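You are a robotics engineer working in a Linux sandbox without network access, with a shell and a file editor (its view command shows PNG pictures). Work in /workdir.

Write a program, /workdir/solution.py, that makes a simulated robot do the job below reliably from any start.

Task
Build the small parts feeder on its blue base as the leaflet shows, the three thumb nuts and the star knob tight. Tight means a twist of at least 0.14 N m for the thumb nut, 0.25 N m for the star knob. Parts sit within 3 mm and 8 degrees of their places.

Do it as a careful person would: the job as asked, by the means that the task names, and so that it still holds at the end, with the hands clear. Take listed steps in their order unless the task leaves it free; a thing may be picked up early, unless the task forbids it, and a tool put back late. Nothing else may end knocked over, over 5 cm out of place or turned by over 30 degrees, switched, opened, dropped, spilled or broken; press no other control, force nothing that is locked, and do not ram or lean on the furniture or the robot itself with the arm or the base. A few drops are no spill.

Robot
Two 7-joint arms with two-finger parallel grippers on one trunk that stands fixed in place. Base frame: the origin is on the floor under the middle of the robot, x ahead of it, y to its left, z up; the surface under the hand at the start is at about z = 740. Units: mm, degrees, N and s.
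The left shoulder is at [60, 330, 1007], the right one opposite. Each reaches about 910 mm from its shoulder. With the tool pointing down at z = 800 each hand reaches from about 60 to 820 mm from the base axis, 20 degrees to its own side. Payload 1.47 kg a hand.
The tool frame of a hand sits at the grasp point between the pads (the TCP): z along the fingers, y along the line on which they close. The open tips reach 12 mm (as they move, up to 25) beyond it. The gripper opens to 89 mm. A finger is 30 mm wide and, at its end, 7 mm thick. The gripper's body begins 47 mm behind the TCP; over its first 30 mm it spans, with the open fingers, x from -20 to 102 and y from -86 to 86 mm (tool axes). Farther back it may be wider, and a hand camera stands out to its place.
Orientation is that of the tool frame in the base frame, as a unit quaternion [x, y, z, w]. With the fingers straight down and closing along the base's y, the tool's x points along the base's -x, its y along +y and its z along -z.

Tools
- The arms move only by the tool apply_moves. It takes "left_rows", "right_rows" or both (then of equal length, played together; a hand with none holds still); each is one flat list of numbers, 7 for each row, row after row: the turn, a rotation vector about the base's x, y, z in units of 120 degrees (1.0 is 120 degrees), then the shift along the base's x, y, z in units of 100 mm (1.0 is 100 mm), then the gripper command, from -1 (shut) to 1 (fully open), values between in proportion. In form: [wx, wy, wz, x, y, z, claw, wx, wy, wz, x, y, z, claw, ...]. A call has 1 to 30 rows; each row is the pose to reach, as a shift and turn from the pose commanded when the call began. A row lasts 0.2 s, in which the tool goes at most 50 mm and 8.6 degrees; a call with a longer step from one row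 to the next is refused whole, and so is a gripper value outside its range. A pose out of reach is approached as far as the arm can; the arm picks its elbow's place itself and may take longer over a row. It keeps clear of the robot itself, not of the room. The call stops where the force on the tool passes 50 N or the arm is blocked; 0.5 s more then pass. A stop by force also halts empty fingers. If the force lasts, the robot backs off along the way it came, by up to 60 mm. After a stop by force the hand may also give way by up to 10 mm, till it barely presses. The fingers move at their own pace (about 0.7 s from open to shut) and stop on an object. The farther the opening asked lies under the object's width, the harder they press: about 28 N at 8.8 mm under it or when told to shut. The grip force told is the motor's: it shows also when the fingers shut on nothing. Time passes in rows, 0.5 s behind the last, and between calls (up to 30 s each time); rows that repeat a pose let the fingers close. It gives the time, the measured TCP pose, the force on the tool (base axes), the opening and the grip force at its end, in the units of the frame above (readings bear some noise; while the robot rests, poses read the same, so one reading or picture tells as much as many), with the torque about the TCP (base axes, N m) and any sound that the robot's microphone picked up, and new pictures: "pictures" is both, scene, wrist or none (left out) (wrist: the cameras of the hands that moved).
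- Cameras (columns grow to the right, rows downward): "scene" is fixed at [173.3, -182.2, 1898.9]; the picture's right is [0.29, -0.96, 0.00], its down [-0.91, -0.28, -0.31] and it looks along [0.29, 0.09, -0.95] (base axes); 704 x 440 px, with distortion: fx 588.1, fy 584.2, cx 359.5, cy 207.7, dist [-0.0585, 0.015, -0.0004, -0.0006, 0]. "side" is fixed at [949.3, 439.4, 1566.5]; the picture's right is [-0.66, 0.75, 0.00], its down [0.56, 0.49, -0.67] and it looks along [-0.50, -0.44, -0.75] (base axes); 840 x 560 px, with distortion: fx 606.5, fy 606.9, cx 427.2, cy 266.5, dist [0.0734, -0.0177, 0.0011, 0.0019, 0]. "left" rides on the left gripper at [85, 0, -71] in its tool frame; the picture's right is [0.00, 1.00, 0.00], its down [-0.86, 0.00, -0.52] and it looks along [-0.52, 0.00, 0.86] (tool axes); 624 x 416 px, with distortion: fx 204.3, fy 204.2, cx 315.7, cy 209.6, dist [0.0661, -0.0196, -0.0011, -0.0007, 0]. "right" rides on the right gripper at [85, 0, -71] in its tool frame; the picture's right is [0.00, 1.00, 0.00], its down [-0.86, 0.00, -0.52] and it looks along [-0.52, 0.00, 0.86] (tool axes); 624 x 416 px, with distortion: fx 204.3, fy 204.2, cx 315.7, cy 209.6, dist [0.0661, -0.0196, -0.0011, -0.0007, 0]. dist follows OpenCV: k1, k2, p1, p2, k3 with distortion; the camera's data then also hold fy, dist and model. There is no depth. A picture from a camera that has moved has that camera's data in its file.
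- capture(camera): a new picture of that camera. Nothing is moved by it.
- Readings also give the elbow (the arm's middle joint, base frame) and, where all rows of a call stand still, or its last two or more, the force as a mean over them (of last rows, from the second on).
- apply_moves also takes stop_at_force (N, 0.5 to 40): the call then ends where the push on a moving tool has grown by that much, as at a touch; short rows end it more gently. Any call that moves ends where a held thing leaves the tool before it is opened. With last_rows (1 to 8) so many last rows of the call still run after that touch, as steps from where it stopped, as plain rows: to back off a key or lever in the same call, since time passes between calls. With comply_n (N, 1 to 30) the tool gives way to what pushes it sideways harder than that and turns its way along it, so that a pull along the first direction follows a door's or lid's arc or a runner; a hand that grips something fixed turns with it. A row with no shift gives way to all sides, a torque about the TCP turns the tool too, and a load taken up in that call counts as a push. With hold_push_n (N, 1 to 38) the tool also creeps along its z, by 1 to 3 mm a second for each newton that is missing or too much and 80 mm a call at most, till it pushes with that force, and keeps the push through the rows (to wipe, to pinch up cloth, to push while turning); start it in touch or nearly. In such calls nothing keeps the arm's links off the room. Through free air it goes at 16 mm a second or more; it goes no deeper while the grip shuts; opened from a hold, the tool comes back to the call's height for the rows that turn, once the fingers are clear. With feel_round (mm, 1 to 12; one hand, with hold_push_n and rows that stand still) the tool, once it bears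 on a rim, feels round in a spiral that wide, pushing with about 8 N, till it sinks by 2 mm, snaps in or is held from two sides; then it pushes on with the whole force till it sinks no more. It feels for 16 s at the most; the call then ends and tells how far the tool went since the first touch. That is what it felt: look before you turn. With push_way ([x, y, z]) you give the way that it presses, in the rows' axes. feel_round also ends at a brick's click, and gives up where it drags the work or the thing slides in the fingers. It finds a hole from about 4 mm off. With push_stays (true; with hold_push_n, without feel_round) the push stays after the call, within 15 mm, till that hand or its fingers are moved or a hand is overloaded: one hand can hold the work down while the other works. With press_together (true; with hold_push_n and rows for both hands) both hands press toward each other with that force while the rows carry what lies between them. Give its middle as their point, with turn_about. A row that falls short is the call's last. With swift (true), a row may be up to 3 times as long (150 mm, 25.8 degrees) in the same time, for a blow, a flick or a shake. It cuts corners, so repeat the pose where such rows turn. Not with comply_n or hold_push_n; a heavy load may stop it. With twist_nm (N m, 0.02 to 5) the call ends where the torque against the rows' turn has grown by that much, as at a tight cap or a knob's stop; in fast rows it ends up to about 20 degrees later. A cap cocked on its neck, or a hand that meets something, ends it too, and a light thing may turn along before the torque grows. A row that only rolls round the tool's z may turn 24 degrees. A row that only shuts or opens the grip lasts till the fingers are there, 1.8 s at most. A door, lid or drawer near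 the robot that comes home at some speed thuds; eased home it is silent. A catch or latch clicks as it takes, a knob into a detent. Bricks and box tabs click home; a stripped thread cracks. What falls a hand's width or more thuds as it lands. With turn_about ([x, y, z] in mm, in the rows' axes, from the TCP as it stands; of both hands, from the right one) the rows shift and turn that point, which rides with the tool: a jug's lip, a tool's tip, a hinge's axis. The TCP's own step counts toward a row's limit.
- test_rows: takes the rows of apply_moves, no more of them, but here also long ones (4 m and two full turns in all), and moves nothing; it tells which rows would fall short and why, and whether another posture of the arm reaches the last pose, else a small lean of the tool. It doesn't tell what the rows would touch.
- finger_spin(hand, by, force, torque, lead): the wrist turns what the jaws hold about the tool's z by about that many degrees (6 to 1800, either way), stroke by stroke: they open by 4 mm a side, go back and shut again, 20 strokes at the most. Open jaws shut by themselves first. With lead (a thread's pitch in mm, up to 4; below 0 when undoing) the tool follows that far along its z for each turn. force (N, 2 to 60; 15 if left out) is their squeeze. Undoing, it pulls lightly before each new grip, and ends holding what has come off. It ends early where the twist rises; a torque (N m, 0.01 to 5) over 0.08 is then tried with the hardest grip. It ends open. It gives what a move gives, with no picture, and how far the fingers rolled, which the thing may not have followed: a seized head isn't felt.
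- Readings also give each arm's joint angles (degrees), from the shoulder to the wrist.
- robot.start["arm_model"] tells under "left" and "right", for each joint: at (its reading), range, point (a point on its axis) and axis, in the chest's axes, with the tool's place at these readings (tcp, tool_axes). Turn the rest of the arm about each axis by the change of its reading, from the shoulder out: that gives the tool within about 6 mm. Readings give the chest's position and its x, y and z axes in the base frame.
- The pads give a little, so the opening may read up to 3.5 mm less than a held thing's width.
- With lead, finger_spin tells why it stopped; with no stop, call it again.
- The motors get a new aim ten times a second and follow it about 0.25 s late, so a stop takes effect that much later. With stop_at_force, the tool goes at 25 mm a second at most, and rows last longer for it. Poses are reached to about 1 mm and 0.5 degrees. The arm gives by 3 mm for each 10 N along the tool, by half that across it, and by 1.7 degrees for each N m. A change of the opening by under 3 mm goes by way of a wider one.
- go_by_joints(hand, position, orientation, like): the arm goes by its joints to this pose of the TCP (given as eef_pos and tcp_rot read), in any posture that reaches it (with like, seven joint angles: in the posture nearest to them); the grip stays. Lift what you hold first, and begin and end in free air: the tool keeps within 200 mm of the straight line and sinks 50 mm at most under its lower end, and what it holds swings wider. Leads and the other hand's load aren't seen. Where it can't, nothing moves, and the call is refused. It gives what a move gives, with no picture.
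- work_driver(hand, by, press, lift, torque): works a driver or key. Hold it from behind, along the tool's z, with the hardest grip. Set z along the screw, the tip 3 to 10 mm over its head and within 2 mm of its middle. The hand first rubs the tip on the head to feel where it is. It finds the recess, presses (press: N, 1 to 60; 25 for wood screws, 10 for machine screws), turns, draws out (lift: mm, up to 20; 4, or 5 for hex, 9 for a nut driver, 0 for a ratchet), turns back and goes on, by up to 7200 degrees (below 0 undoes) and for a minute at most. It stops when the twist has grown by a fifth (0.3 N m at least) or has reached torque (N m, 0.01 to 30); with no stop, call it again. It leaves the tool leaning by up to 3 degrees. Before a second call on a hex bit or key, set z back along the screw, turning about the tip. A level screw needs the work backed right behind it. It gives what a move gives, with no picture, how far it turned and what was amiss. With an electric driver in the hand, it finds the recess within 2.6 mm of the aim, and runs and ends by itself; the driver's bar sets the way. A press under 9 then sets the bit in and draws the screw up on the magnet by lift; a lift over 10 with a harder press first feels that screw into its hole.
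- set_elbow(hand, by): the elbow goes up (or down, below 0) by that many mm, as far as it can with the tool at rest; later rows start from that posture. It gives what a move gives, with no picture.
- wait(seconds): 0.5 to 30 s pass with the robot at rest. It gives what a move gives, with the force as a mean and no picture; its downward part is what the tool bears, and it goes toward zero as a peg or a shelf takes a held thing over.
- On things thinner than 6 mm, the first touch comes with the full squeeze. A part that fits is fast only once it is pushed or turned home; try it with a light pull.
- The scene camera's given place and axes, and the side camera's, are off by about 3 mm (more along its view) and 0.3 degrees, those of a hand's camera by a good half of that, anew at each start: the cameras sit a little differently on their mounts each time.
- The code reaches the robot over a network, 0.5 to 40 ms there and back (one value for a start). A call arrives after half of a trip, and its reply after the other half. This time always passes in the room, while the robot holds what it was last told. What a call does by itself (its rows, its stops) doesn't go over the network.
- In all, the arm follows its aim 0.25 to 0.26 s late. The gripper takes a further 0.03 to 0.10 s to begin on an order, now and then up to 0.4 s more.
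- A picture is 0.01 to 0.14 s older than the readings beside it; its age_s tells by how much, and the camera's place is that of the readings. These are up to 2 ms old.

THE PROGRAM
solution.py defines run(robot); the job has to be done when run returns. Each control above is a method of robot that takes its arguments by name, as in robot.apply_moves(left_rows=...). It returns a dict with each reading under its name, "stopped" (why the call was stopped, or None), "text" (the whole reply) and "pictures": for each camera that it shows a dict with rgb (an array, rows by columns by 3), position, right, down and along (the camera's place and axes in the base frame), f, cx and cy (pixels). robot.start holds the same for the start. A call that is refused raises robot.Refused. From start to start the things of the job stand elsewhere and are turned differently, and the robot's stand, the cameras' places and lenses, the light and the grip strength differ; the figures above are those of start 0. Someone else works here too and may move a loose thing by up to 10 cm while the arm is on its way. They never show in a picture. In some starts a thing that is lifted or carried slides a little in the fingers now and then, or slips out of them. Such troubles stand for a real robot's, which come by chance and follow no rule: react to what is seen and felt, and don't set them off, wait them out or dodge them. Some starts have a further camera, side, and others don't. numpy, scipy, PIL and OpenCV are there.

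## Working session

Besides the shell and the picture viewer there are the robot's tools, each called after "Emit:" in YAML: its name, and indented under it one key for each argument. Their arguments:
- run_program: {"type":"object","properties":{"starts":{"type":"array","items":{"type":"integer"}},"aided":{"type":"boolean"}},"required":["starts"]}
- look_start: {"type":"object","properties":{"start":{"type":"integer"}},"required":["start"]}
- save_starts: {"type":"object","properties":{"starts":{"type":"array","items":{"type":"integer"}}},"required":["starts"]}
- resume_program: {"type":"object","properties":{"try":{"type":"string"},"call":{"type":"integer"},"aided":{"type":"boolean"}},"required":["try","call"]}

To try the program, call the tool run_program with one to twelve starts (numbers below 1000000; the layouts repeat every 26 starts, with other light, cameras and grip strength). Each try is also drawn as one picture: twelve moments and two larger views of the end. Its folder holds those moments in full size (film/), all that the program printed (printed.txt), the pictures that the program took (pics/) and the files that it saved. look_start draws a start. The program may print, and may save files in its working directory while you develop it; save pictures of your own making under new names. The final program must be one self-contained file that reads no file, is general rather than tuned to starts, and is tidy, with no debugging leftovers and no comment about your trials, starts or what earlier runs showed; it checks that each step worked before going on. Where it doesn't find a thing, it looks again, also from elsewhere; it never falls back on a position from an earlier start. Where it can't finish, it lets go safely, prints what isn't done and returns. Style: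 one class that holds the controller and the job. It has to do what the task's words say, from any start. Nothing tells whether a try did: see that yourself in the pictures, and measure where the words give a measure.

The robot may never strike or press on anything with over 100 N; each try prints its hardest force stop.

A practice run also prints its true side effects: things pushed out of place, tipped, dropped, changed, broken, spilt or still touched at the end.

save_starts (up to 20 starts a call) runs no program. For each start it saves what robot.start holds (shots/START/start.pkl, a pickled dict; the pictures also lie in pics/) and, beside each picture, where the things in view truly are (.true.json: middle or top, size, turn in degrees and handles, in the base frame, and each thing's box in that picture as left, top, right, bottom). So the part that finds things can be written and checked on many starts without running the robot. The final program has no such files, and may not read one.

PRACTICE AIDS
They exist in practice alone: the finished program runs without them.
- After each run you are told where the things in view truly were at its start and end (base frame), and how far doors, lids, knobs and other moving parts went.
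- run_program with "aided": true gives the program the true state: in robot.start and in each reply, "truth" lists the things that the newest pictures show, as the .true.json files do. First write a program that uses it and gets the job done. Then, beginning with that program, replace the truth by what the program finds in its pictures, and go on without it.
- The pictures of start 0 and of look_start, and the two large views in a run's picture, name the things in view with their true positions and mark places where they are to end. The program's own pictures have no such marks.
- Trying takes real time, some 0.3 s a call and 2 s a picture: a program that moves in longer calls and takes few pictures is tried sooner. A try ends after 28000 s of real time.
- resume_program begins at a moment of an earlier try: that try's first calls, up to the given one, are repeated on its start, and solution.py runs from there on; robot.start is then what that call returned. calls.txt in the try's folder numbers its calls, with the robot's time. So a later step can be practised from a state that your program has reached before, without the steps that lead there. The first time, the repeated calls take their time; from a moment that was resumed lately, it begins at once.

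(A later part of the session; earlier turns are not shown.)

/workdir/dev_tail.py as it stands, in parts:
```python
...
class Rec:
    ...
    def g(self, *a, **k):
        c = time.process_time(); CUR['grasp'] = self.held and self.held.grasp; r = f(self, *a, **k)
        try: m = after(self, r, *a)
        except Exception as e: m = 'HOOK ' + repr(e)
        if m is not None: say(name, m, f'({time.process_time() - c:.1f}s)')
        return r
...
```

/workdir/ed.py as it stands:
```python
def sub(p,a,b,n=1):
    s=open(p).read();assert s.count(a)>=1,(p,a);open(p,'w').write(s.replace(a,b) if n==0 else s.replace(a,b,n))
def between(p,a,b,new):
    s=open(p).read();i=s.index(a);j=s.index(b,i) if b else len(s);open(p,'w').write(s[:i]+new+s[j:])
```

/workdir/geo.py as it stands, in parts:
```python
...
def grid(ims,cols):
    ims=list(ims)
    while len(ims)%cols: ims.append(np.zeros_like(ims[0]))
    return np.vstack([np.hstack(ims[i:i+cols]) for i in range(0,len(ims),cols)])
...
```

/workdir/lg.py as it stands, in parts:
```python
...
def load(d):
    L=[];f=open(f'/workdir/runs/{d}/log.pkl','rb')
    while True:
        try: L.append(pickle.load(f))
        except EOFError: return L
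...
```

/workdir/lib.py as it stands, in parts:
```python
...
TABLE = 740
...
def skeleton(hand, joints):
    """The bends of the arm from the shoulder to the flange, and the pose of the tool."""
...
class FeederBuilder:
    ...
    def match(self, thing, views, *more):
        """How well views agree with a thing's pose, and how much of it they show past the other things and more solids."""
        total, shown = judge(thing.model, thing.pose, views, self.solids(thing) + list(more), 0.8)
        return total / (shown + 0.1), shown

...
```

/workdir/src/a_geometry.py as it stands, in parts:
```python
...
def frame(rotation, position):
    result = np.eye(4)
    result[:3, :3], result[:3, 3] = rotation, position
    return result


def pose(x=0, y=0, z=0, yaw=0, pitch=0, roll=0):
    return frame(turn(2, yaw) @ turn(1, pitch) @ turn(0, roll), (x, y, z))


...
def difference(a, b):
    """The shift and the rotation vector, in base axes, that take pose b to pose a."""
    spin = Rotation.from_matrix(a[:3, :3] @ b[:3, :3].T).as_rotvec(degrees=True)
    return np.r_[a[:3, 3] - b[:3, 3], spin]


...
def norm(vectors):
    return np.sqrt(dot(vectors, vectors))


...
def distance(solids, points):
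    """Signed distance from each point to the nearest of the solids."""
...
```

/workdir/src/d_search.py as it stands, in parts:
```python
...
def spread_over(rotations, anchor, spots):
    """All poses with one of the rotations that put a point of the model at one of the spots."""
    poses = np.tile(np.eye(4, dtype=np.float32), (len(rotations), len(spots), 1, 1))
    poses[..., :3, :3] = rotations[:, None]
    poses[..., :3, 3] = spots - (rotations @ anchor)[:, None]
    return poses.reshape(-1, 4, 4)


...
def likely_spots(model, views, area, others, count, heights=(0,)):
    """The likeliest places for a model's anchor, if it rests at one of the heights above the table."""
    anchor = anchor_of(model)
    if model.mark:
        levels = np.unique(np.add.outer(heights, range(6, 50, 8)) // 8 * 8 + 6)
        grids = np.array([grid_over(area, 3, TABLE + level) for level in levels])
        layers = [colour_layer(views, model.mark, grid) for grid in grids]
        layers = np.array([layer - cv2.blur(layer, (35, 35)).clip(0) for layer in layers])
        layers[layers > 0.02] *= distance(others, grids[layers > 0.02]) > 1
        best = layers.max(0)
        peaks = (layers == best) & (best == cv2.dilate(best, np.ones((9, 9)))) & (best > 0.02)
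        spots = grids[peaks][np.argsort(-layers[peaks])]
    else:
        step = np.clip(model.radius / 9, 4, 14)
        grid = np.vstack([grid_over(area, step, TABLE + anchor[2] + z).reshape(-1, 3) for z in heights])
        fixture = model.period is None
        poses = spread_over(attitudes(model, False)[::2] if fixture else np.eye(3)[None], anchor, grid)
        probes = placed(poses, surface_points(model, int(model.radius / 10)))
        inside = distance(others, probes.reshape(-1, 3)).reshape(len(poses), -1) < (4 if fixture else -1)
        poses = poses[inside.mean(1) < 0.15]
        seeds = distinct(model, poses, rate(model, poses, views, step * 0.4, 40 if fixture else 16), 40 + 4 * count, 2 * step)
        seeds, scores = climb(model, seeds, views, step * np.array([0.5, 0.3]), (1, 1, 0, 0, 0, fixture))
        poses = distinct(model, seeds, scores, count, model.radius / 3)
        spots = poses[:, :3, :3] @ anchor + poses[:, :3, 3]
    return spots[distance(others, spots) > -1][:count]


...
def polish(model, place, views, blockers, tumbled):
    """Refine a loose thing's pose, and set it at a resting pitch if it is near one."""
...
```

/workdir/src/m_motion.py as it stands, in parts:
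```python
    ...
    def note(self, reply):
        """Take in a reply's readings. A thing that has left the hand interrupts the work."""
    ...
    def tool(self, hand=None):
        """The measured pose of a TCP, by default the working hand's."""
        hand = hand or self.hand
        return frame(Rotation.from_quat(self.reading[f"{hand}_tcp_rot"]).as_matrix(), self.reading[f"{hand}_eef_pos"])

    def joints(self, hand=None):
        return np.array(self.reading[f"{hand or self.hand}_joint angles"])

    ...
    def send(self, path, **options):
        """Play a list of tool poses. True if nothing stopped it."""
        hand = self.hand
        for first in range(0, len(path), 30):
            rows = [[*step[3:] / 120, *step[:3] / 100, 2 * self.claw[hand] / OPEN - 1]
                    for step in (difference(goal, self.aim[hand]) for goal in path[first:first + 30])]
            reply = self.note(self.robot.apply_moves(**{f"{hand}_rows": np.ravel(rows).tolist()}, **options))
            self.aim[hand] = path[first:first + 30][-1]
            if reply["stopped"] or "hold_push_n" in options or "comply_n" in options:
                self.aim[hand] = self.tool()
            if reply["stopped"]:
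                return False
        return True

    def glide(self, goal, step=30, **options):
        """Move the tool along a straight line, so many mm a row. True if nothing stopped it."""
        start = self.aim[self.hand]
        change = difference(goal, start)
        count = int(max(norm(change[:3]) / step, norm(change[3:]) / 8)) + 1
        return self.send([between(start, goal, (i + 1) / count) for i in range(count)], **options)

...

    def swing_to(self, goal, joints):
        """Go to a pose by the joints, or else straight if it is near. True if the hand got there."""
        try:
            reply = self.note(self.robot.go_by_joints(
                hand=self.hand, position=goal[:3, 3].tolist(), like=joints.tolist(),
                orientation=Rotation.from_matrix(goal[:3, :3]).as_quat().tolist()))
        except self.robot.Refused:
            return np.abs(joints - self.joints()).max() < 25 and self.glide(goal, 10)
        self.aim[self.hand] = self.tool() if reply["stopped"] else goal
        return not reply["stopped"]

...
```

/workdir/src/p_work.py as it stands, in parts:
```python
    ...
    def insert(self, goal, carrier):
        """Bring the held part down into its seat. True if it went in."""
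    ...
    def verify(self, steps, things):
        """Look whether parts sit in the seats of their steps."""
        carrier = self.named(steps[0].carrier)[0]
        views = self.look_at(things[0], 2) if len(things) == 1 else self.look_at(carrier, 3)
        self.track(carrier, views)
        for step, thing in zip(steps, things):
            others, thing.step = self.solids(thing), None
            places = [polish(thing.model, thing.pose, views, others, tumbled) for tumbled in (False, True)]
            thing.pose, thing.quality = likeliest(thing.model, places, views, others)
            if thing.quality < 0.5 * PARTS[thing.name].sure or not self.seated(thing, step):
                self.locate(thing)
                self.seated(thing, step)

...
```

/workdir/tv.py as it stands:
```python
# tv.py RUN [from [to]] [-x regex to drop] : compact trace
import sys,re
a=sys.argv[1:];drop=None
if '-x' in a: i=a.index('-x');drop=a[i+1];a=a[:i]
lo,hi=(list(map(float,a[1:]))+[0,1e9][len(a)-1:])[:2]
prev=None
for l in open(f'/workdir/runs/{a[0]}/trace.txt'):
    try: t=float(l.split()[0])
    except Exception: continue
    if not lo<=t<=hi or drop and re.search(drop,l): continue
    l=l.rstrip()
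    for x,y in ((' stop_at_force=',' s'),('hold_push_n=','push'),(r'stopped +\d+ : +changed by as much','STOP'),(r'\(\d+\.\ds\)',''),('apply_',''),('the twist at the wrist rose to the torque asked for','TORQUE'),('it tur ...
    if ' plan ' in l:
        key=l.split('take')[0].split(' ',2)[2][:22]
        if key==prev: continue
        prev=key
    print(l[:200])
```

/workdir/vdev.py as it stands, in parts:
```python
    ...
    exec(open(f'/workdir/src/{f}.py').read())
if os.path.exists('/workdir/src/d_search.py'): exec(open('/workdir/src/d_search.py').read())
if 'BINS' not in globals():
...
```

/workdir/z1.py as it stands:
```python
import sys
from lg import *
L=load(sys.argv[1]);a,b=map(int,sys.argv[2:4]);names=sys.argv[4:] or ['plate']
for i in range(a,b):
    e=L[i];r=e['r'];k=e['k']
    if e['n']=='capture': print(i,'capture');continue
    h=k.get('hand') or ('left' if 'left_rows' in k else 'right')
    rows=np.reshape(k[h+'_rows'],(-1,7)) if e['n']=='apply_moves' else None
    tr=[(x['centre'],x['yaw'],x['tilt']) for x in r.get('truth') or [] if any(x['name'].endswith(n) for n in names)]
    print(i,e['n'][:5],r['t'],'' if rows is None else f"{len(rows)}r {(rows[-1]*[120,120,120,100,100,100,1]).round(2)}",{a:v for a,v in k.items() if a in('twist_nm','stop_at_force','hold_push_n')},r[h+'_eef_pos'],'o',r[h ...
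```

```bash
cd /workdir && export OMP_NUM_THREADS=1 OPENBLAS_NUM_THREADS=1 && cat > /tmp/e4.py <<'E'
import sys; sys.path.insert(0,'/workdir')
from ed import *
D,M,P='src/d_search.py','src/m_motion.py','src/p_work.py'
sub(D,'''        layers[layers > 0.02] *= distance(others, grids[layers > 0.02]) > 1
''','''        marked = grids[layers > 0.02]
        gaps = distance(others, marked)
        layers[layers > 0.02] *= (gaps > 1) & (np.minimum(gaps, marked[:, 2] - TABLE) < 50)
''')
sub(D,'''        fixture = model.period is None
        poses = spread_over(attitudes''','''        grid = grid[np.minimum(distance(others, grid), grid[:, 2] - TABLE) < anchor[2] + 20]
        fixture = model.period is None
        poses = spread_over(attitudes''')
between(M,'    def swing_to(','        try:\n            reply = self.note(self.robot.go_by','''    def swing_to(self, goal, joints, splits=2):
        """Go to a pose by the joints; failing that, straight if it is near, or else in halves. True if the hand got there."""
''')
sub(M,'''            return np.abs(joints - self.joints()).max() < 25 and self.glide(goal, 10)
''','''            if np.abs(joints - self.joints()).max() < 25:
                return self.glide(goal, 10)
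            half = (joints + self.joints()) / 2
            stops = (skeleton(self.hand, half)[1], half), (goal, joints)
            return splits > 0 and all(self.swing_to(*stop, splits - 1) for stop in stops)
''')
sub(M,'''            if reply["stopped"] or "hold_push_n" in options or "comply_n" in options:
                self.aim[hand] = self.tool()
            if reply["stopped"]:
                return False
''','''            if "hold_push_n" in options:
                self.aim[hand] = self.tool()
            if reply["stopped"] or norm(difference(self.tool(), self.aim[hand])) > 10:
                self.aim[hand] = self.tool()
                return False
''')
sub(M,'"""Play a list of tool poses. True if nothing stopped it."""','"""Play a list of tool poses. True if the tool got to the last one."""')
sub(P,'''            places = [polish(thing.model, thing.pose, views, others, tumbled) for tumbled in (False, True)]
''','''            seeds = [thing.pose @ pose(yaw=yaw) for yaw in (0, 15, 30, 45) if yaw == 0 or thing.name == "star knob"]
            places = [polish(thing.model, seed, views, others, tumbled) for seed in seeds for tumbled in (False, True)]
''')
sub(P,'''> 20:
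                    raise''','''> 30:
                    raise''')
E
python3 /tmp/e4.py; grep -n "comply_n" src/*.py; sed -n '/^def distance/,/^def /p' src/a_geometry.py; cat > /tmp/a5.py <<'E'
# how far do rows end from their aim? and tightening outcomes
import sys,re; sys.path.insert(0,'/workdir')
from lg import *
for s in (52,54,62,71):
    L=load(f'019_start{s}');texts={}
    for i,e in enumerate(L):
        if e['n']=='capture':
            st=e['state'];h=st['hand'];T=frame(Rotation.from_quat(st['reading'][h+'_tcp_rot']).as_matrix(),st['reading'][h+'_eef_pos']);d=norm(difference(T,st['aim'][h]))
            if d>3.5: print(s,i,'off',round(d,1))
        else:
            for l in e['r']['text'].split('\n'):
                if not re.match(r't:|left_|right_|chest|truth|\s*\{|\[',l): texts.setdefault(re.sub(r'[-\d.]+','N',l)[:150],[]).append(i)
    for k,v in texts.items(): print(s,len(v),v[:3],k)
E
python3 /tmp/a5.py | cut -c1-220 | head -60
```

```text
def distance(solids, points):
    """Signed distance from each point to the nearest of the solids."""
    nearest, points = np.full(len(points), np.inf), np.transpose(points)
    for s in solids:
        p = s.back[:3, :3] @ points + s.back[:3, 3:]
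        if s.kind == "box":
            over = np.abs(p) - s.size[:, None]
        else:
            inner, outer, half, top = s.size
            r = np.sqrt(p[0] ** 2 + p[1] ** 2)
            wall = r - outer - (top - outer) * np.clip(p[2] / half / 2 + 0.5, 0, 1)
            over = np.array([np.maximum(wall, inner - r) if inner else wall, np.abs(p[2]) - half])
        nearest = np.minimum(nearest, np.sqrt((np.maximum(over, 0) ** 2).sum(0)) + np.minimum(over.max(0), 0))
    return nearest


def near_line(solids, points, eye):
52 650 [2, 5, 33] right joints allow a turn about the tool's z of: [N, N]
52 194 [9, 12, 19] left joints allow a turn about the tool's z of: [N, N]
52 5 [96, 665, 979] stopped in row N (left hand): the force on the tool changed by as much as was asked; the commanded pose now lies on the row's line, as far along as th
52 12 [136, 173, 287] stopped in row N (right hand): the force on the tool changed by as much as was asked; the commanded pose now lies on the row's line, as far along as t
52 6 [396, 400, 616] stopped in row N (right hand): the torque grew by the amount asked; the commanded pose is now the measured one
52 2 [1046, 1048] stopped in row N (left hand): the torque grew by the amount asked; the commanded pose is now the measured one
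52 1 [1077] stopped in row N (right hand): the held thing left the tool; the commanded pose is now the measured one
54 444 [2, 5, 33] right joints allow a turn about the tool's z of: [N, N]
54 454 [9, 12, 19] left joints allow a turn about the tool's z of: [N, N]
54 7 [97, 455, 1059] stopped in row N (left hand): the force on the tool changed by as much as was asked; the commanded pose now lies on the row's line, as far along as th
54 3 [161, 709, 786] heard: thud
54 3 [161, 710, 787] stopped (left hand): the held thing left the tool; the commanded pose is now the measured one
54 16 [217, 257, 286] stopped in row N (right hand): the force on the tool changed by as much as was asked; the commanded pose now lies on the row's line, as far along as t
54 2 [412, 414] stopped in row N (right hand): the torque grew by the amount asked; the commanded pose is now the measured one
54 6 [495, 497, 1098] stopped in row N (left hand): the torque grew by the amount asked; the commanded pose is now the measured one
54 7 [1482, 1483, 1485] left hand out of reach, approached as far as the arm can: row N (row N: the arm would meet the other arm; short by N mm and N degrees)
54 1 [1493] left hand out of reach, approached as far as the arm can: row N (row N: the arm is stretched; short by N mm and N degrees)
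62 153 [2, 5, 33] right joints allow a turn about the tool's z of: [N, N]
62 507 [9, 12, 19] left joints allow a turn about the tool's z of: [N, N]
62 11 [95, 132, 168] stopped in row N (left hand): the force on the tool changed by as much as was asked; the commanded pose now lies on the row's line, as far along as th
62 4 [257, 264, 799] stopped in row N (right hand): the force on the tool changed by as much as was asked; the commanded pose now lies on the row's line, as far along as t
62 8 [372, 382, 454] stopped in row N (left hand): the torque grew by the amount asked; the commanded pose is now the measured one
71 512 [2, 5, 33] right joints allow a turn about the tool's z of: [N, N]
71 90 [9, 12, 19] left joints allow a turn about the tool's z of: [N, N]
71 784 [83, 84, 85] stops so far: N
71 1 [83] stopped in row N (right hand): the arm was blocked (hand on something outside); the commanded pose is now the measured one
71 13 [148, 154, 190] stopped in row N (right hand): the force on the tool changed by as much as was asked; the commanded pose now lies on the row's line, as far along as t
71 1 [316] stopped in row N (left hand): the force on the tool changed by as much as was asked; the commanded pose now lies on the row's line, as far along as th
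71 8 [398, 406, 485] stopped in row N (right hand): the torque grew by the amount asked; the commanded pose is now the measured one
```

```bash
cd /workdir && cat > tt.py <<'E'
# tightening outcomes: tt.py RUNS
import sys,re
for run in sys.argv[1:]:
    T=open(f'{run}/trace.txt').read().split('\n');cur=[];out=[]
    for l in T:
        m=re.search(r'twist_nm=([\d.]+).*T(-?[\d.]+) g([\d.]+) j(-?[\d.]+)(.*)',l)
        if m: cur.append((float(m[1]),float(m[2]),float(m[3]),float(m[4]),'stopped' in m[5],m[5]))
        if ' tighten ' in l:
            fast=sum(c[0]==0.1 for c in cur);slow=[c for c in cur if c[0]!=0.1]
            out.append(f"{fast}+{len(slow)} lim{cur[-1][0]:.3f}{'S' if cur[-1][4] else '-'} g{cur[-1][2]:.0f}");cur=[]
    print(run,' | '.join(out))
E
python3 tt.py runs/019*; grep twist_nm runs/019_start55/trace.txt | sed -n '16,24p' | cut -c1-260
```

```text
runs/019_start52 18+2 lim0.182S g26 | 72+3 lim0.168S g27 | 21+2 lim0.182S g27 | 14+1 lim0.350S g24
runs/019_start54 18+1 lim0.196S g28 | 18+1 lim0.196S g28 | 18+1 lim0.196S g28 | 14+1 lim0.350S g28
runs/019_start55 16+1 lim0.196S g28 | 27+1 lim0.196S g28 | 16+2 lim0.182S g28 | 14+1 lim0.350S g22
runs/019_start61 16+1 lim0.196S g28 | 18+1 lim0.196S g28 | 18+1 lim0.196S g28 | 14+1 lim0.350S g28
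runs/019_start62 16+5 lim0.147S g26 | 16+4 lim0.157S g26 | 16+5 lim0.147S g25 | 14+1 lim0.350S g23
runs/019_start69 16+5 lim0.147S g21 | 19+5 lim0.147S g21 | 18+5 lim0.147S g21 | 14+1 lim0.350S g20
runs/019_start71 18+4 lim0.157S g28 | 18+3 lim0.168S g28 | 18+3 lim0.168S g28 | 14+1 lim0.350S g28
runs/019_start74 16+3 lim0.168S g28 | 18+3 lim0.168S g28 | 16+3 lim0.168S g28 | 14+1 lim0.350S g22
  506.4 #412    apply_ twist_nm=0.1 [576.2, -22.6, 871.9] F [-0.5, 1.1, 1.0] o 19.2 T-0.04 g26.3 j-4.9 [577.0, -23.0, 848.0] y2.0 base[([520.0, -13.0], -93.0)] stopped  8 : the torque grew by the amount asked  
  511.0 #414    apply_ twist_nm=0.196 [576.2, -22.9, 872.2] F [0.0, 0.1, 0.2] o 19.4 T-0.1 g27.9 j59.4 [576.0, -23.0, 848.0] y-13.0 base[([520.0, -13.0], -93.0)] stopped  10 : the torque grew by the amount asked  
  562.4 #457    apply_ twist_nm=0.1 [505.3, 38.7, 871.4] F [2.2, -0.1, 0.3] o 19.0 T0.01 g25.5 j81.2 [505.0, 38.0, 854.0] y-91.0 base[([520.0, -13.0], -93.0)]   
  566.2 #459    apply_ twist_nm=0.1 [505.0, 38.3, 871.4] F [0.0, 1.2, 0.1] o 19.3 T0.0 g27.7 j81.4 [505.0, 39.0, 854.0] y-171.0 base[([520.0, -13.0], -93.0)]   
  570.4 #461    apply_ twist_nm=0.1 [505.3, 38.0, 871.6] F [-1.6, 2.3, 1.0] o 19.4 T-0.02 g23.2 j81.2 [505.0, 38.0, 854.0] y109.0 base[([520.0, -13.0], -93.0)]   
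  574.3 #463    apply_ twist_nm=0.1 [505.2, 38.2, 872.5] F [2.0, 0.0, 2.3] o 19.1 T0.02 g27.3 j81.0 [505.0, 38.0, 853.0] y29.0 base[([520.0, -13.0], -93.0)]   
  578.1 #465    apply_ twist_nm=0.1 [505.4, 38.3, 872.1] F [0.6, 0.3, 1.1] o 19.3 T0.02 g24.9 j81.5 [505.0, 38.0, 853.0] y-51.0 base[([520.0, -13.0], -93.0)]   
  582.0 #467    apply_ twist_nm=0.1 [505.3, 38.4, 871.7] F [0.1, -0.5, 0.3] o 19.3 T0.04 g27.9 j81.2 [505.0, 38.0, 853.0] y-131.0 base[([520.0, -13.0], -93.0)]   
  585.8 #469    apply_ twist_nm=0.1 [505.4, 38.5, 871.6] F [-0.6, 0.7, -0.2] o 19.2 T-0.03 g27.5 j81.5 [505.0, 38.0, 853.0] y149.0 base[([520.0, -13.0], -93.0)]   
```

```bash
cd /workdir && export OMP_NUM_THREADS=1 OPENBLAS_NUM_THREADS=1 && grep -H "robot.finger_spin" runs/*/solution.py | sed 's/_start[0-9]*//' | sort -u | cut -c1-220; grep -h "finger" runs/0{09,10,11,12,13,14,16,17}*/trace.txt | cut -c1-330 | head -30; grep -n "twist_nm\|free_roll\|tighten" runs/019_start52/trace.txt | sed -n '23,102p' | awk 'NR%5==1' | cut -c1-190
```

```text
runs/008/solution.py:                reply = self.note(self.robot.finger_spin(hand=self.hand, by=1800, force=15, torque=part.twist, lead=part.lead))
runs/009/solution.py:                reply = self.note(self.robot.finger_spin(hand=self.hand, by=1800, force=15, torque=part.twist, lead=part.lead))
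runs/010/solution.py:                reply = self.note(self.robot.finger_spin(hand=self.hand, by=1800, force=15, torque=part.twist, lead=part.lead))
runs/011/solution.py:            why = self.note(self.robot.finger_spin(hand=self.hand, by=1800, force=15, torque=1.45 * tight, lead=lead))["stopped"] or ""
runs/013/solution.py:        r = robot.finger_spin(hand='left', by=120, force=40, torque=tq, lead=1.0)
  515.2 #367    finger_spin {'by': 1800, 'force': 15, 'torque': 0.2, 'lead': 1.0} pos [435.1, -150.2, 878.4] F [0.4, -0.4, -0.3] M [0.02, -0.04, -0.01] o 29.3 | fingers rolled: 1090.0 strokes: 7
  576.5 #368    finger_spin {'by': 1800, 'force': 15, 'torque': 0.2, 'lead': 1.0} pos [436.2, -150.3, 876.7] F [0.2, 0.4, 0.4] M [-0.03, -0.02, 0.02] o 29.3 | fingers rolled: 1090.0 strokes: 7
  644.6 #369    finger_spin {'by': 1800, 'force': 15, 'torque': 0.2, 'lead': 1.0} pos [436.0, -149.9, 877.0] F [-0.6, 0.3, -0.1] M [0.01, -0.01, 0.02] o 29.6 | fingers rolled: 183.0 strokes: 4 stopped: it turns too hard, or the strokes slip, at about 0.18 N m
  678.6 #370    finger_spin {'by': 1800, 'force': 15, 'torque': 0.2, 'lead': 1.0} pos [435.0, -149.0, 876.9] F [-0.3, 0.6, 0.1] M [-0.02, 0.02, 0.03] o 29.3 | fingers rolled: 343.0 strokes: 5 stopped: it turns too hard, or the strokes slip, at about 0.18 N m
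  718.7 #371    finger_spin {'by': 1800, 'force': 15, 'torque': 0.2, 'lead': 1.0} pos [436.9, -150.2, 877.2] F [-0.3, -0.3, -0.7] M [0.02, 0.01, -0.01] o 29.3 | fingers rolled: 153.0 strokes: 4 stopped: it turns too hard, or the strokes slip, at about 0.18 N m
  746.3 #372    finger_spin {'by': 1800, 'force': 15, 'torque': 0.2, 'lead': 1.0} pos [437.9, -148.9, 877.4] F [-0.2, -0.3, 0.2] M [-0.03, -0.03, -0.02] o 29.3 | fingers rolled: 163.0 strokes: 4 stopped: it turns too hard, or the strokes slip, at about 0.19 N m
  835.9 #428    finger_spin {'by': 1800, 'force': 15, 'torque': 0.2, 'lead': 1.0} pos [506.8, -210.3, 881.7] F [0.6, -0.5, 0.7] M [0.0, 0.0, 0.0] o 29.3 | fingers rolled: 1090.0 strokes: 7
  895.4 #429    finger_spin {'by': 1800, 'force': 15, 'torque': 0.2, 'lead': 1.0} pos [506.1, -211.3, 879.1] F [0.5, 0.0, -1.1] M [0.02, 0.01, 0.0] o 30.0 | fingers rolled: 900.0 strokes: 6
  958.6 #430    finger_spin {'by': 1800, 'force': 15, 'torque': 0.2, 'lead': 1.0} pos [505.7, -211.6, 878.9] F [1.0, 0.7, -0.6] M [0.0, 0.02, 0.0] o 28.7 | fingers rolled: 440.0 strokes: 5 stopped: it turns too hard, or the strokes slip, at about 0.18 N m
 1003.3 #431    finger_spin {'by': 1800, 'force': 15, 'torque': 0.2, 'lead': 1.0} pos [506.0, -211.8, 878.0] F [0.3, -0.8, -1.6] M [-0.01, 0.03, 0.0] o 29.3 | fingers rolled: 120.0 strokes: 5 stopped: it turns too hard, or the strokes slip, at about 0.19 N m
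 1043.6 #432    finger_spin {'by': 1800, 'force': 15, 'torque': 0.2, 'lead': 1.0} pos [505.7, -211.9, 878.4] F [0.3, 0.1, 0.2] M [0.0, -0.01, 0.0] o 29.9 | fingers rolled: 185.0 strokes: 4 stopped: it turns too hard, or the strokes slip, at about 0.17 N m
 1071.1 #433    finger_spin {'by': 1800, 'force': 15, 'torque': 0.2, 'lead': 1.0} pos [506.4, -212.2, 878.3] F [-0.3, -0.1, 0.3] M [0.02, -0.02, 0.03] o 29.9 | fingers rolled: 123.0 strokes: 4 stopped: it turns too hard, or the strokes slip, at about 0.17 N m
 1164.8 #486    finger_spin {'by': 1800, 'force': 15, 'torque': 0.2, 'lead': 1.0} pos [525.4, -118.4, 873.9] F [3.2, -0.9, -2.5] M [0.07, 0.06, 0.16] o 29.4 | fingers rolled: 129.0 strokes: 3 stopped: the twist at the wrist rose to the torque asked for
  499.8 #363    finger  [536.0, -9.6, 874.9] F [-0.1, 0.8, 0.6] o 29.2  fingers rolled: 1150.0 
  568.4 #364    finger  [541.4, -8.7, 876.0] F [0.0, -0.2, 0.5] o 74.3  fingers rolled: 821.0 
  634.7 #365    finger  [536.3, -9.6, 875.9] F [0.2, -0.4, 1.1] o 29.0 the twist at the wrist rose to the torque asked for fingers rolled: 209.0 
 1026.3 #612    finger  [483.8, -87.6, 876.1] F [-0.7, 0.0, 0.7] o 29.3  fingers rolled: 1060.0 
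 1085.4 #613    finger  [483.3, -86.9, 874.0] F [-0.3, -0.4, -0.1] o 29.3  fingers rolled: 1080.0 
 1152.3 #614    finger  [482.7, -87.6, 875.0] F [0.4, 0.2, -0.7] o 49.1 the twist at the wrist rose to the torque asked for fingers rolled: 183.0 
 1657.9 #930    finger  [577.4, -94.8, 877.6] F [0.6, -0.1, -0.5] o 28.9  fingers rolled: 1210.0 
 1718.2 #931    finger  [576.6, -94.7, 874.3] F [0.3, 0.5, -0.5] o 28.9 the twist at the wrist rose to the torque asked for fingers rolled: 959.0 
  422.4 #307    finger  [513.7, -87.0, 874.2] F [0.3, 0.1, -0.3] o 29.8  fingers rolled: 1180.0 
  491.9 #308    finger  [517.0, -83.3, 878.1] F [-0.2, 0.0, -0.2] o 49.9  fingers rolled: 911.0 
  561.4 #309    finger  [513.1, -86.0, 878.2] F [0.1, 0.5, -0.1] o 30.1 it turns too hard, or the strokes slip, at about 0.20 N m fingers rolled: 84.0 
  626.9 #348    finger  [440.6, -29.8, 875.3] F [-0.2, -0.1, 0.1] o 29.1  fingers rolled: 1110.0 
  687.5 #349    finger  [440.3, -29.6, 873.3] F [-0.5, -0.2, -0.1] o 29.1  fingers rolled: 1070.0 
  755.6 #350    finger  [439.7, -29.4, 874.1] F [-0.4, 1.3, -0.3] o 28.7 the twist at the wrist rose to the torque asked for fingers rolled: 2.0 
  821.2 #392    finger  [426.8, -123.6, 874.7] F [-0.6, 0.4, -0.2] o 29.1  fingers rolled: 1200.0 
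  882.7 #393    finger  [427.5, -123.2, 873.8] F [-0.4, -0.6, -1.3] o 29.9  fingers rolled: 640.0 
  948.1 #394    finger  [427.8, -123.0, 875.2] F [0.5, 1.0, 0.1] o 29.4 the twist at the wrist rose to the torque asked for fingers rolled: 336.0 
131:  601.6 #470 free_roll (-20, 10) (0.0s)
137:  619.5 #483    apply_ twist_nm=0.1 [483.2, -87.0, 871.9] F [-0.1, 0.0, -0.3] o 18.9 T-0.04 g26.1 j156.9 [483.0, -87.0, 854.0] y-129.0 base[([532.0, -67.0], 3.0)]   
142:  635.0 #493    apply_ twist_nm=0.1 [483.3, -87.0, 872.0] F [-0.1, 0.1, -0.2] o 19.3 T0.05 g25.6 j156.9 [483.0, -87.0, 854.0] y81.0 base[([532.0, -67.0], 3.0)]   
147:  650.5 #503    apply_ twist_nm=0.1 [483.3, -87.1, 872.1] F [-0.7, -0.4, -0.2] o 19.2 T0.01 g26.1 j157.0 [483.0, -87.0, 853.0] y-71.0 base[([532.0, -67.0], 3.0)]   
152:  665.8 #513    apply_ twist_nm=0.1 [483.2, -87.2, 872.5] F [-0.7, 0.1, 2.1] o 19.6 T-0.02 g24.8 j157.0 [483.0, -87.0, 853.0] y138.0 base[([532.0, -67.0], 3.0)]   
157:  681.4 #523    apply_ twist_nm=0.1 [482.9, -87.4, 872.3] F [-0.8, -0.2, 0.1] o 18.9 T0.01 g26.4 j156.6 [483.0, -87.0, 852.0] y-12.0 base[([532.0, -67.0], 3.0)]   
162:  697.6 #533    apply_ twist_nm=0.1 [483.2, -87.2, 872.5] F [-0.3, -0.5, 2.1] o 19.1 T0.0 g26.3 j157.0 [483.0, -87.0, 852.0] y-163.0 base[([532.0, -67.0], 3.0)]   
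167:  713.0 #543    apply_ twist_nm=0.1 [482.7, -87.2, 872.4] F [0.1, 0.0, -0.1] o 19.0 T-0.03 g24.8 j156.8 [483.0, -87.0, 851.0] y46.0 base[([532.0, -67.0], 3.0)]   
172:  728.2 #553    apply_ twist_nm=0.1 [482.9, -87.5, 871.9] F [0.3, -0.6, -0.2] o 19.2 T-0.02 g26.8 j156.7 [483.0, -87.0, 851.0] y-104.0 base[([532.0, -67.0], 3.0)]   
177:  743.6 #563    apply_ twist_nm=0.1 [482.6, -87.7, 871.9] F [-0.1, 0.2, 0.2] o 19.6 T0.04 g26.0 j156.3 [483.0, -87.0, 851.0] y105.0 base[([532.0, -67.0], 3.0)]   
182:  759.1 #573    apply_ twist_nm=0.1 [482.3, -87.5, 872.1] F [-0.9, -0.8, -0.1] o 19.3 T0.05 g24.9 j156.8 [483.0, -87.0, 850.0] y-46.0 base[([532.0, -67.0], 3.0)]   
187:  775.0 #583    apply_ twist_nm=0.1 [482.3, -87.8, 871.9] F [0.1, 0.6, -0.6] o 19.2 T-0.02 g26.7 j156.8 [483.0, -87.0, 850.0] y164.0 base[([532.0, -67.0], 3.0)]   
192:  791.0 #593    apply_ twist_nm=0.1 [482.7, -87.5, 872.4] F [0.1, -0.6, -0.3] o 19.1 T-0.02 g26.0 j156.6 [483.0, -87.0, 849.0] y13.0 base[([532.0, -67.0], 3.0)]   
197:  806.6 #603    apply_ twist_nm=0.1 [482.9, -87.3, 872.1] F [-0.4, 0.6, -0.1] o 19.3 T-0.03 g25.6 j157.1 [483.0, -87.0, 849.0] y-137.0 base[([532.0, -67.0], 3.0)]   
202:  822.3 #613    apply_ twist_nm=0.1 [482.6, -87.9, 872.0] F [-0.1, 0.6, -0.1] o 19.2 T-0.04 g26.7 j156.5 [483.0, -87.0, 849.0] y73.0 base[([532.0, -67.0], 3.0)]   
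207:  843.6 #623    apply_ twist_nm=0.168 [483.1, -87.2, 871.9] F [-0.3, 0.2, 0.1] o 19.2 T-0.1 g26.8 j149.9 [483.0, -87.0, 848.0] y20.0 base[([532.0, -67.0], 3.0)] stopped  9 : the torque ggrep: runs/013*/trace.txt: No such file or directory
```

```bash
cd /workdir && export OMP_NUM_THREADS=1 OPENBLAS_NUM_THREADS=1 && python3 tv.py 019_start71 0 260 -x "hold_push|sight" | cut -c1-220 | grep -v "^.* spot \(nut\|pack\|jet\|gate\|wiper\)" | tail -28; python3 z1.py 019_start71 78 88 coil | cut -c1-220
```

```text
85 #72 spot spring q0.80[633.6 43.4 740.0 y-117.5 t0.1]; q0.64[669.2 108.1 740.1 y-96.3 t0.3]; q0.53[478.0 181.1 740.0 y-62.1 t0.1]; q-0.50[483.5 -53.0 823.0 y172.1 t150.3]; q-0.85[582.8 -239.7 740.0 
85 #72 spot light gate q1.49[638.4 -260.3 748.0 y139.7 t0.1]; q-0.56[580.1 -241.5 748.0 y2.9 t0.0] 
85 #72 spot track wiper q1.20[776.9 -266.5 748.0 y-19.8 t0.1]; q-0.73[889.4 -253.7 766.9 y139.7 t0.0] 
85 #72 spot air jet q1.35[813.6 -236.1 740.0 y172.9 t0.1] 
85 #72 spot cone q1.54[874.8 100.1 740.1 y-30.9 t0.2]; q0.05[480.6 328.2 749.4 y6.0 t180.0] 
85 #72 spot star knob q0.87[624.1 169.6 740.0 y43.0 t0.0]; q0.18[777.5 281.5 768.9 y151.0 t109.5]; q0.03[613.8 -548.8 729.6 y22.3 t9.1]; q0.01[536.0 -467.2 759.6 y74.1 t21.8]; q-0.01[627.5 -541.2 730.
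85 #72 spot clamp washer q0.82[492.0 -254.9 756.0 y6.3 t0.0] 
85 #72 plan coil REST right c12.6 w43.4 take[803.1 50.0 769.2 y4.0 t135.0] o57 leave[721.6 -365.8 769.7 y-90.0 t135.0] o57 goal[721.6 -368.4 740.5 y0.0 t0.0] 
118 #79 inspect coil right 2v q1.70[805.8 49.8 740.1 y93.6 t0.1] truth d[-0.3 -0.2 -0.1] y94.0 t0 
122 #84 s8 [795.2 62.4 815.1] F [-1.4 0.4 2.9] o 58.0 stopped 3 : the arm was blocked (hand on something outside) stops so far: 1
128 #87 pick coil False o57.0 g0.0 F[-0.4 0.1 0.7] 
128 #87 plan coil REST left c17.2 w43.4 take[807.9 50.0 769.3 y3.7 t149.9] o57 leave[593.7 101.6 770.1 y-0.0 t150.0] o57 goal[591.6 101.6 740.8 y90.0 t0.0] 
141 #96 inspect coil left 2v q1.70[796.0 69.5 740.0 y94.8 t0.1] truth d[0 -0.4 -0.1] y95.0 t0 
141 #96 plan coil REST right c13.3 w43.4 take[793.3 69.3 769.2 y4.8 t134.9] o57 leave[721.6 -365.8 769.7 y-90.0 t135.0] o57 goal[721.6 -368.4 740.5 y0.0 t0.0] 
164 #111 pick coil True o43.9 g28.3 F[0.6 -0.3 -4.7] held d[0.1 -0.5 -0.1] t0/0 
178 #123 set_down True 
178 #123 plan coil FIT right c2.3 w20 take[721.2 -368.5 819.6 y-0.4 t179.9] o34 leave[668.0 -97.2 843.7 y77.8 t179.9] o34 goal[668.1 -97.2 764.0 y77.8 t0.1] 
185 #130 inspect coil right 2v q1.66[721.4 -369.4 740.0 y-0.2 t0.1] truth d[0.4 -0.3 -0.1] y0.0 t0 
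196 #139 pick coil True o20.0 g28.1 F[-1.3 -0.1 -4.5] held d[-0.2 -0.2 0.7] t0/0 
204 #149 s3 [668.3 -97.0 853.4] F [0.8 1.0 -2.0] o 20.0 STOP stops so far: 1 held d[0.5 1.5 1 ] t0/3
214 #155 s3 [668.1 -96.0 851.9] F [0.2 1.0 -5.5] o 20.0 STOP stops so far: 1 held d[0.1 0.4 0.4] t0/1
224 #158 insert True at[-0.2 0.2 1.3 0.1 0 0 ] held d[-0.2 0 1.1] t0/1 
233 #167 seated coil True q0.98 off[-0.4 -0.2 0.7 0 0 0.2] truth d[-0.3 -0.1 -0.2] y78.0 t0 ==== 
233 #167 plan spring FIT right c2.1 w22 take[630.4 37.1 819.3 y62.5 t179.9] o36 leave[719.3 -115.3 843.3 y77.8 t179.9] o36 goal[720.9 -108.4 764.0 y-102.2 t0.1] 
239 #173 inspect spring right 2v q0.61[633.3 43.4 740.0 y-117.0 t0.1] truth d[0 0 0.4] y-118.0 t0 
249 #182 pick spring True o21.8 g28.0 F[-0.1 -0.4 -1.4] held d[-0.4 -0.3 0.4] t0/0 
255 #191 s3 [719.3 -115.3 843.7] F [-0.7 -0.4 -0.5] o 21.8 STOP stops so far: 1 held d[-0.1 0.2 -0.2] t0/1
259 #193 insert True at[0.6 0 0.2 0.2 -0.2 0.2] held d[0.2 0 0.6] t0/0 
78 capture
79 go_by 120.4  {} [790.2, 48.9, 871.8] o 88.6 g 0.1 F [0.5, 0.3, 0.3] j 60.3  [([806.0, 50.0, 773.0], 94.0, 0)]
80 apply 121.1 1r [0. 0. 0. 0. 0. 0. 1.] {} [790.3, 48.7, 872.2] o 88.6 g 0.1 F [0.5, -0.3, 0.3] j 60.2  [([806.0, 50.0, 773.0], 94.0, 0)]
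81 capture
82 apply 122.4 3r [  0.     0.     0.     0.     0.   -80.     0.29] {} [793.4, 58.3, 816.2] o 59.3 g 5.3 F [1.6, 5.2, 18.2] j 66.4  [([796.0, 70.0, 773.0], 95.0, 0)]
83 apply 124.5 3r [  0.     0.     0.     0.     0.   -10.     0.29] {'stop_at_force': 8} [795.2, 62.4, 815.1] o 58.0 g 0.2 F [-1.4, 0.4, 2.9] j 67.3 stopped in row 3 (right hand): the arm was blocked (hand on  [([796.0,
84 apply 125.2 1r [0.   0.   0.   0.   0.   0.   0.29] {} [795.2, 62.3, 815.1] o 58.0 g 0.3 F [-1.1, -1.2, 3.0] j 67.3  [([796.0, 70.0, 773.0], 95.0, 0)]
85 apply 126.9 3r [  0.     0.     0.   -13.23  -1.55  12.11   0.29] {} [781.8, 59.9, 825.6] o 57.0 g 0.0 F [0.1, -1.1, 0.0] j 70.3  [([796.0, 70.0, 773.0], 95.0, 0)]
86 apply 128.0 2r [ 0.    0.    0.    0.    0.   54.    0.29] {} [782.0, 60.7, 879.0] o 57.0 g 0.0 F [-0.4, 0.1, 0.7] j 65.0  [([796.0, 70.0, 773.0], 95.0, 0)]
87 go_by 130.8  {} [516.4, -230.2, 1070.1] o 57.0 g 0.2 F [0.8, 0.2, -0.1] j 41.9  [([796.0, 70.0, 773.0], 95.0, 0)]
```

```bash
cd /workdir && ls runs | tr '\n' ' '; echo; for d in runs/013* runs/016_* runs/017_*; do echo "== $d"; ls $d; cat $d/printed.txt 2>/dev/null | cut -c1-260 | head -40; done; sed -n '/^def run(robot)/,$p' runs/013/solution.py | tail -45
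```

```text
003_start0 004_start0 005_start0 006_start26 006_start27 006_start28 006_start29 007_start31 007_start34 007_start36 007_start37 007_start40 007_start41 007_start42 007_start43 007_start44 007_start45 007_start49 007_start50 008_start0 008_start1 008_start12 008_start17 008_start4 008_start7 009_start1 010_start1 011_start0 011_start12 011_start13 011_start14 011_start19 011_start2 011_start4 011_start7 012_start13 012_start21 012_start27 012_start4 012_start6 012_start8 013_start4 014_start11 014_start12 014_start25 014_start3 014_start4 014_start5 014_start6 014_start8 015_start0 015_start14 015_start16 015_start17 015_start19 015_start22 015_start23 015_start24 016_start22 017_start22 018_start27 018_start28 018_start35 018_start36 018_start41 018_start44 018_start45 018_start46 019_start52 019_start54 019_start55 019_start61 019_start62 019_start69 019_start71 019_start74 
== runs/013_start4
calls.txt
film.png
printed.txt
solution.py
step 3 limit 0.11 y -174.0->-174.0 j23.5 T0.01 g22.2 F[-0.4, -0.1, 0.3] 
step 3 limit 0.125 y -174.0->-174.0 j25.1 T0.02 g22.6 F[0.3, 0.2, -0.4] 
step 3 limit 0.14 y -174.0->-174.0 j26.6 T-0.01 g22.3 F[0.0, -0.7, 0.1] 
step 3 limit 0.15 y -174.0->-174.0 j25.6 T0.02 g21.7 F[-0.2, -0.6, 0.1] 
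step 3 limit 0.16 y -174.0->-174.0 j26.1 T0.06 g22.3 F[-0.2, -0.3, 0.1] 
step 3 limit 0.17 y -174.0->-174.0 j25.7 T0.01 g22.4 F[-1.7, -0.4, -0.7] 
step 8 limit 0.14 y -174.0->-174.0 j30.5 T0.01 g21.8 F[-0.3, 0.0, -1.0] 
step 8 limit 0.155 y -174.0->-174.0 j31.6 T-0.04 g22.1 F[0.2, -0.9, -0.1] 
step 8 limit 0.17 y -174.0->-174.0 j30.6 T-0.02 g22.6 F[0.2, 0.1, 0.0] 
step 8 limit 0.185 y -174.0->-174.0 j31.1 T-0.05 g21.9 F[0.7, -0.6, 0.5] 
step 16 limit 0.14 y -174.0->-174.0 j31.7 T0.02 g22.2 F[-0.4, 0.0, -0.7] 
step 16 limit 0.16 y -174.0->-174.0 j30.6 T0.01 g22.2 F[0.2, 0.3, 0.1] 
step 16 limit 0.18 y -174.0->-174.0 j31.1 T0.0 g21.9 F[-0.1, -0.5, 0.1] 
step 16 limit 0.2 y -174.0->-174.0 j30.5 T0.04 g21.6 F[-0.5, 0.1, 0.0] 
step 1.5 limit 0.12 y -174.0->-174.0 j48.8 T0.08 g21.7 F[0.6, -0.4, 0.7] 
step 1.5 limit 0.14 y -174.0->-174.0 j50.6 T0.06 g22.2 F[0.2, 0.4, 0.7] 
step 1.5 limit 0.155 y -174.0->-174.0 j49.3 T0.05 g22.6 F[0.2, -0.3, 0.2] 
spin 0.16 -174.0 None 744.9 ['fingers rolled: 120.0', 'strokes: 3'] 12.8
spin 0.2 -174.0 None 760.3 ['fingers rolled: 120.0', 'strokes: 3'] 12.8
== runs/016_start22
calls.txt
film.png
log.pkl
printed.txt
solution.py
trace.txt
== runs/017_start22
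calls.txt
film.png
log.pkl
printed.txt
solution.py
trace.txtsed: can't read runs/013/solution.py: No such file or directory
```

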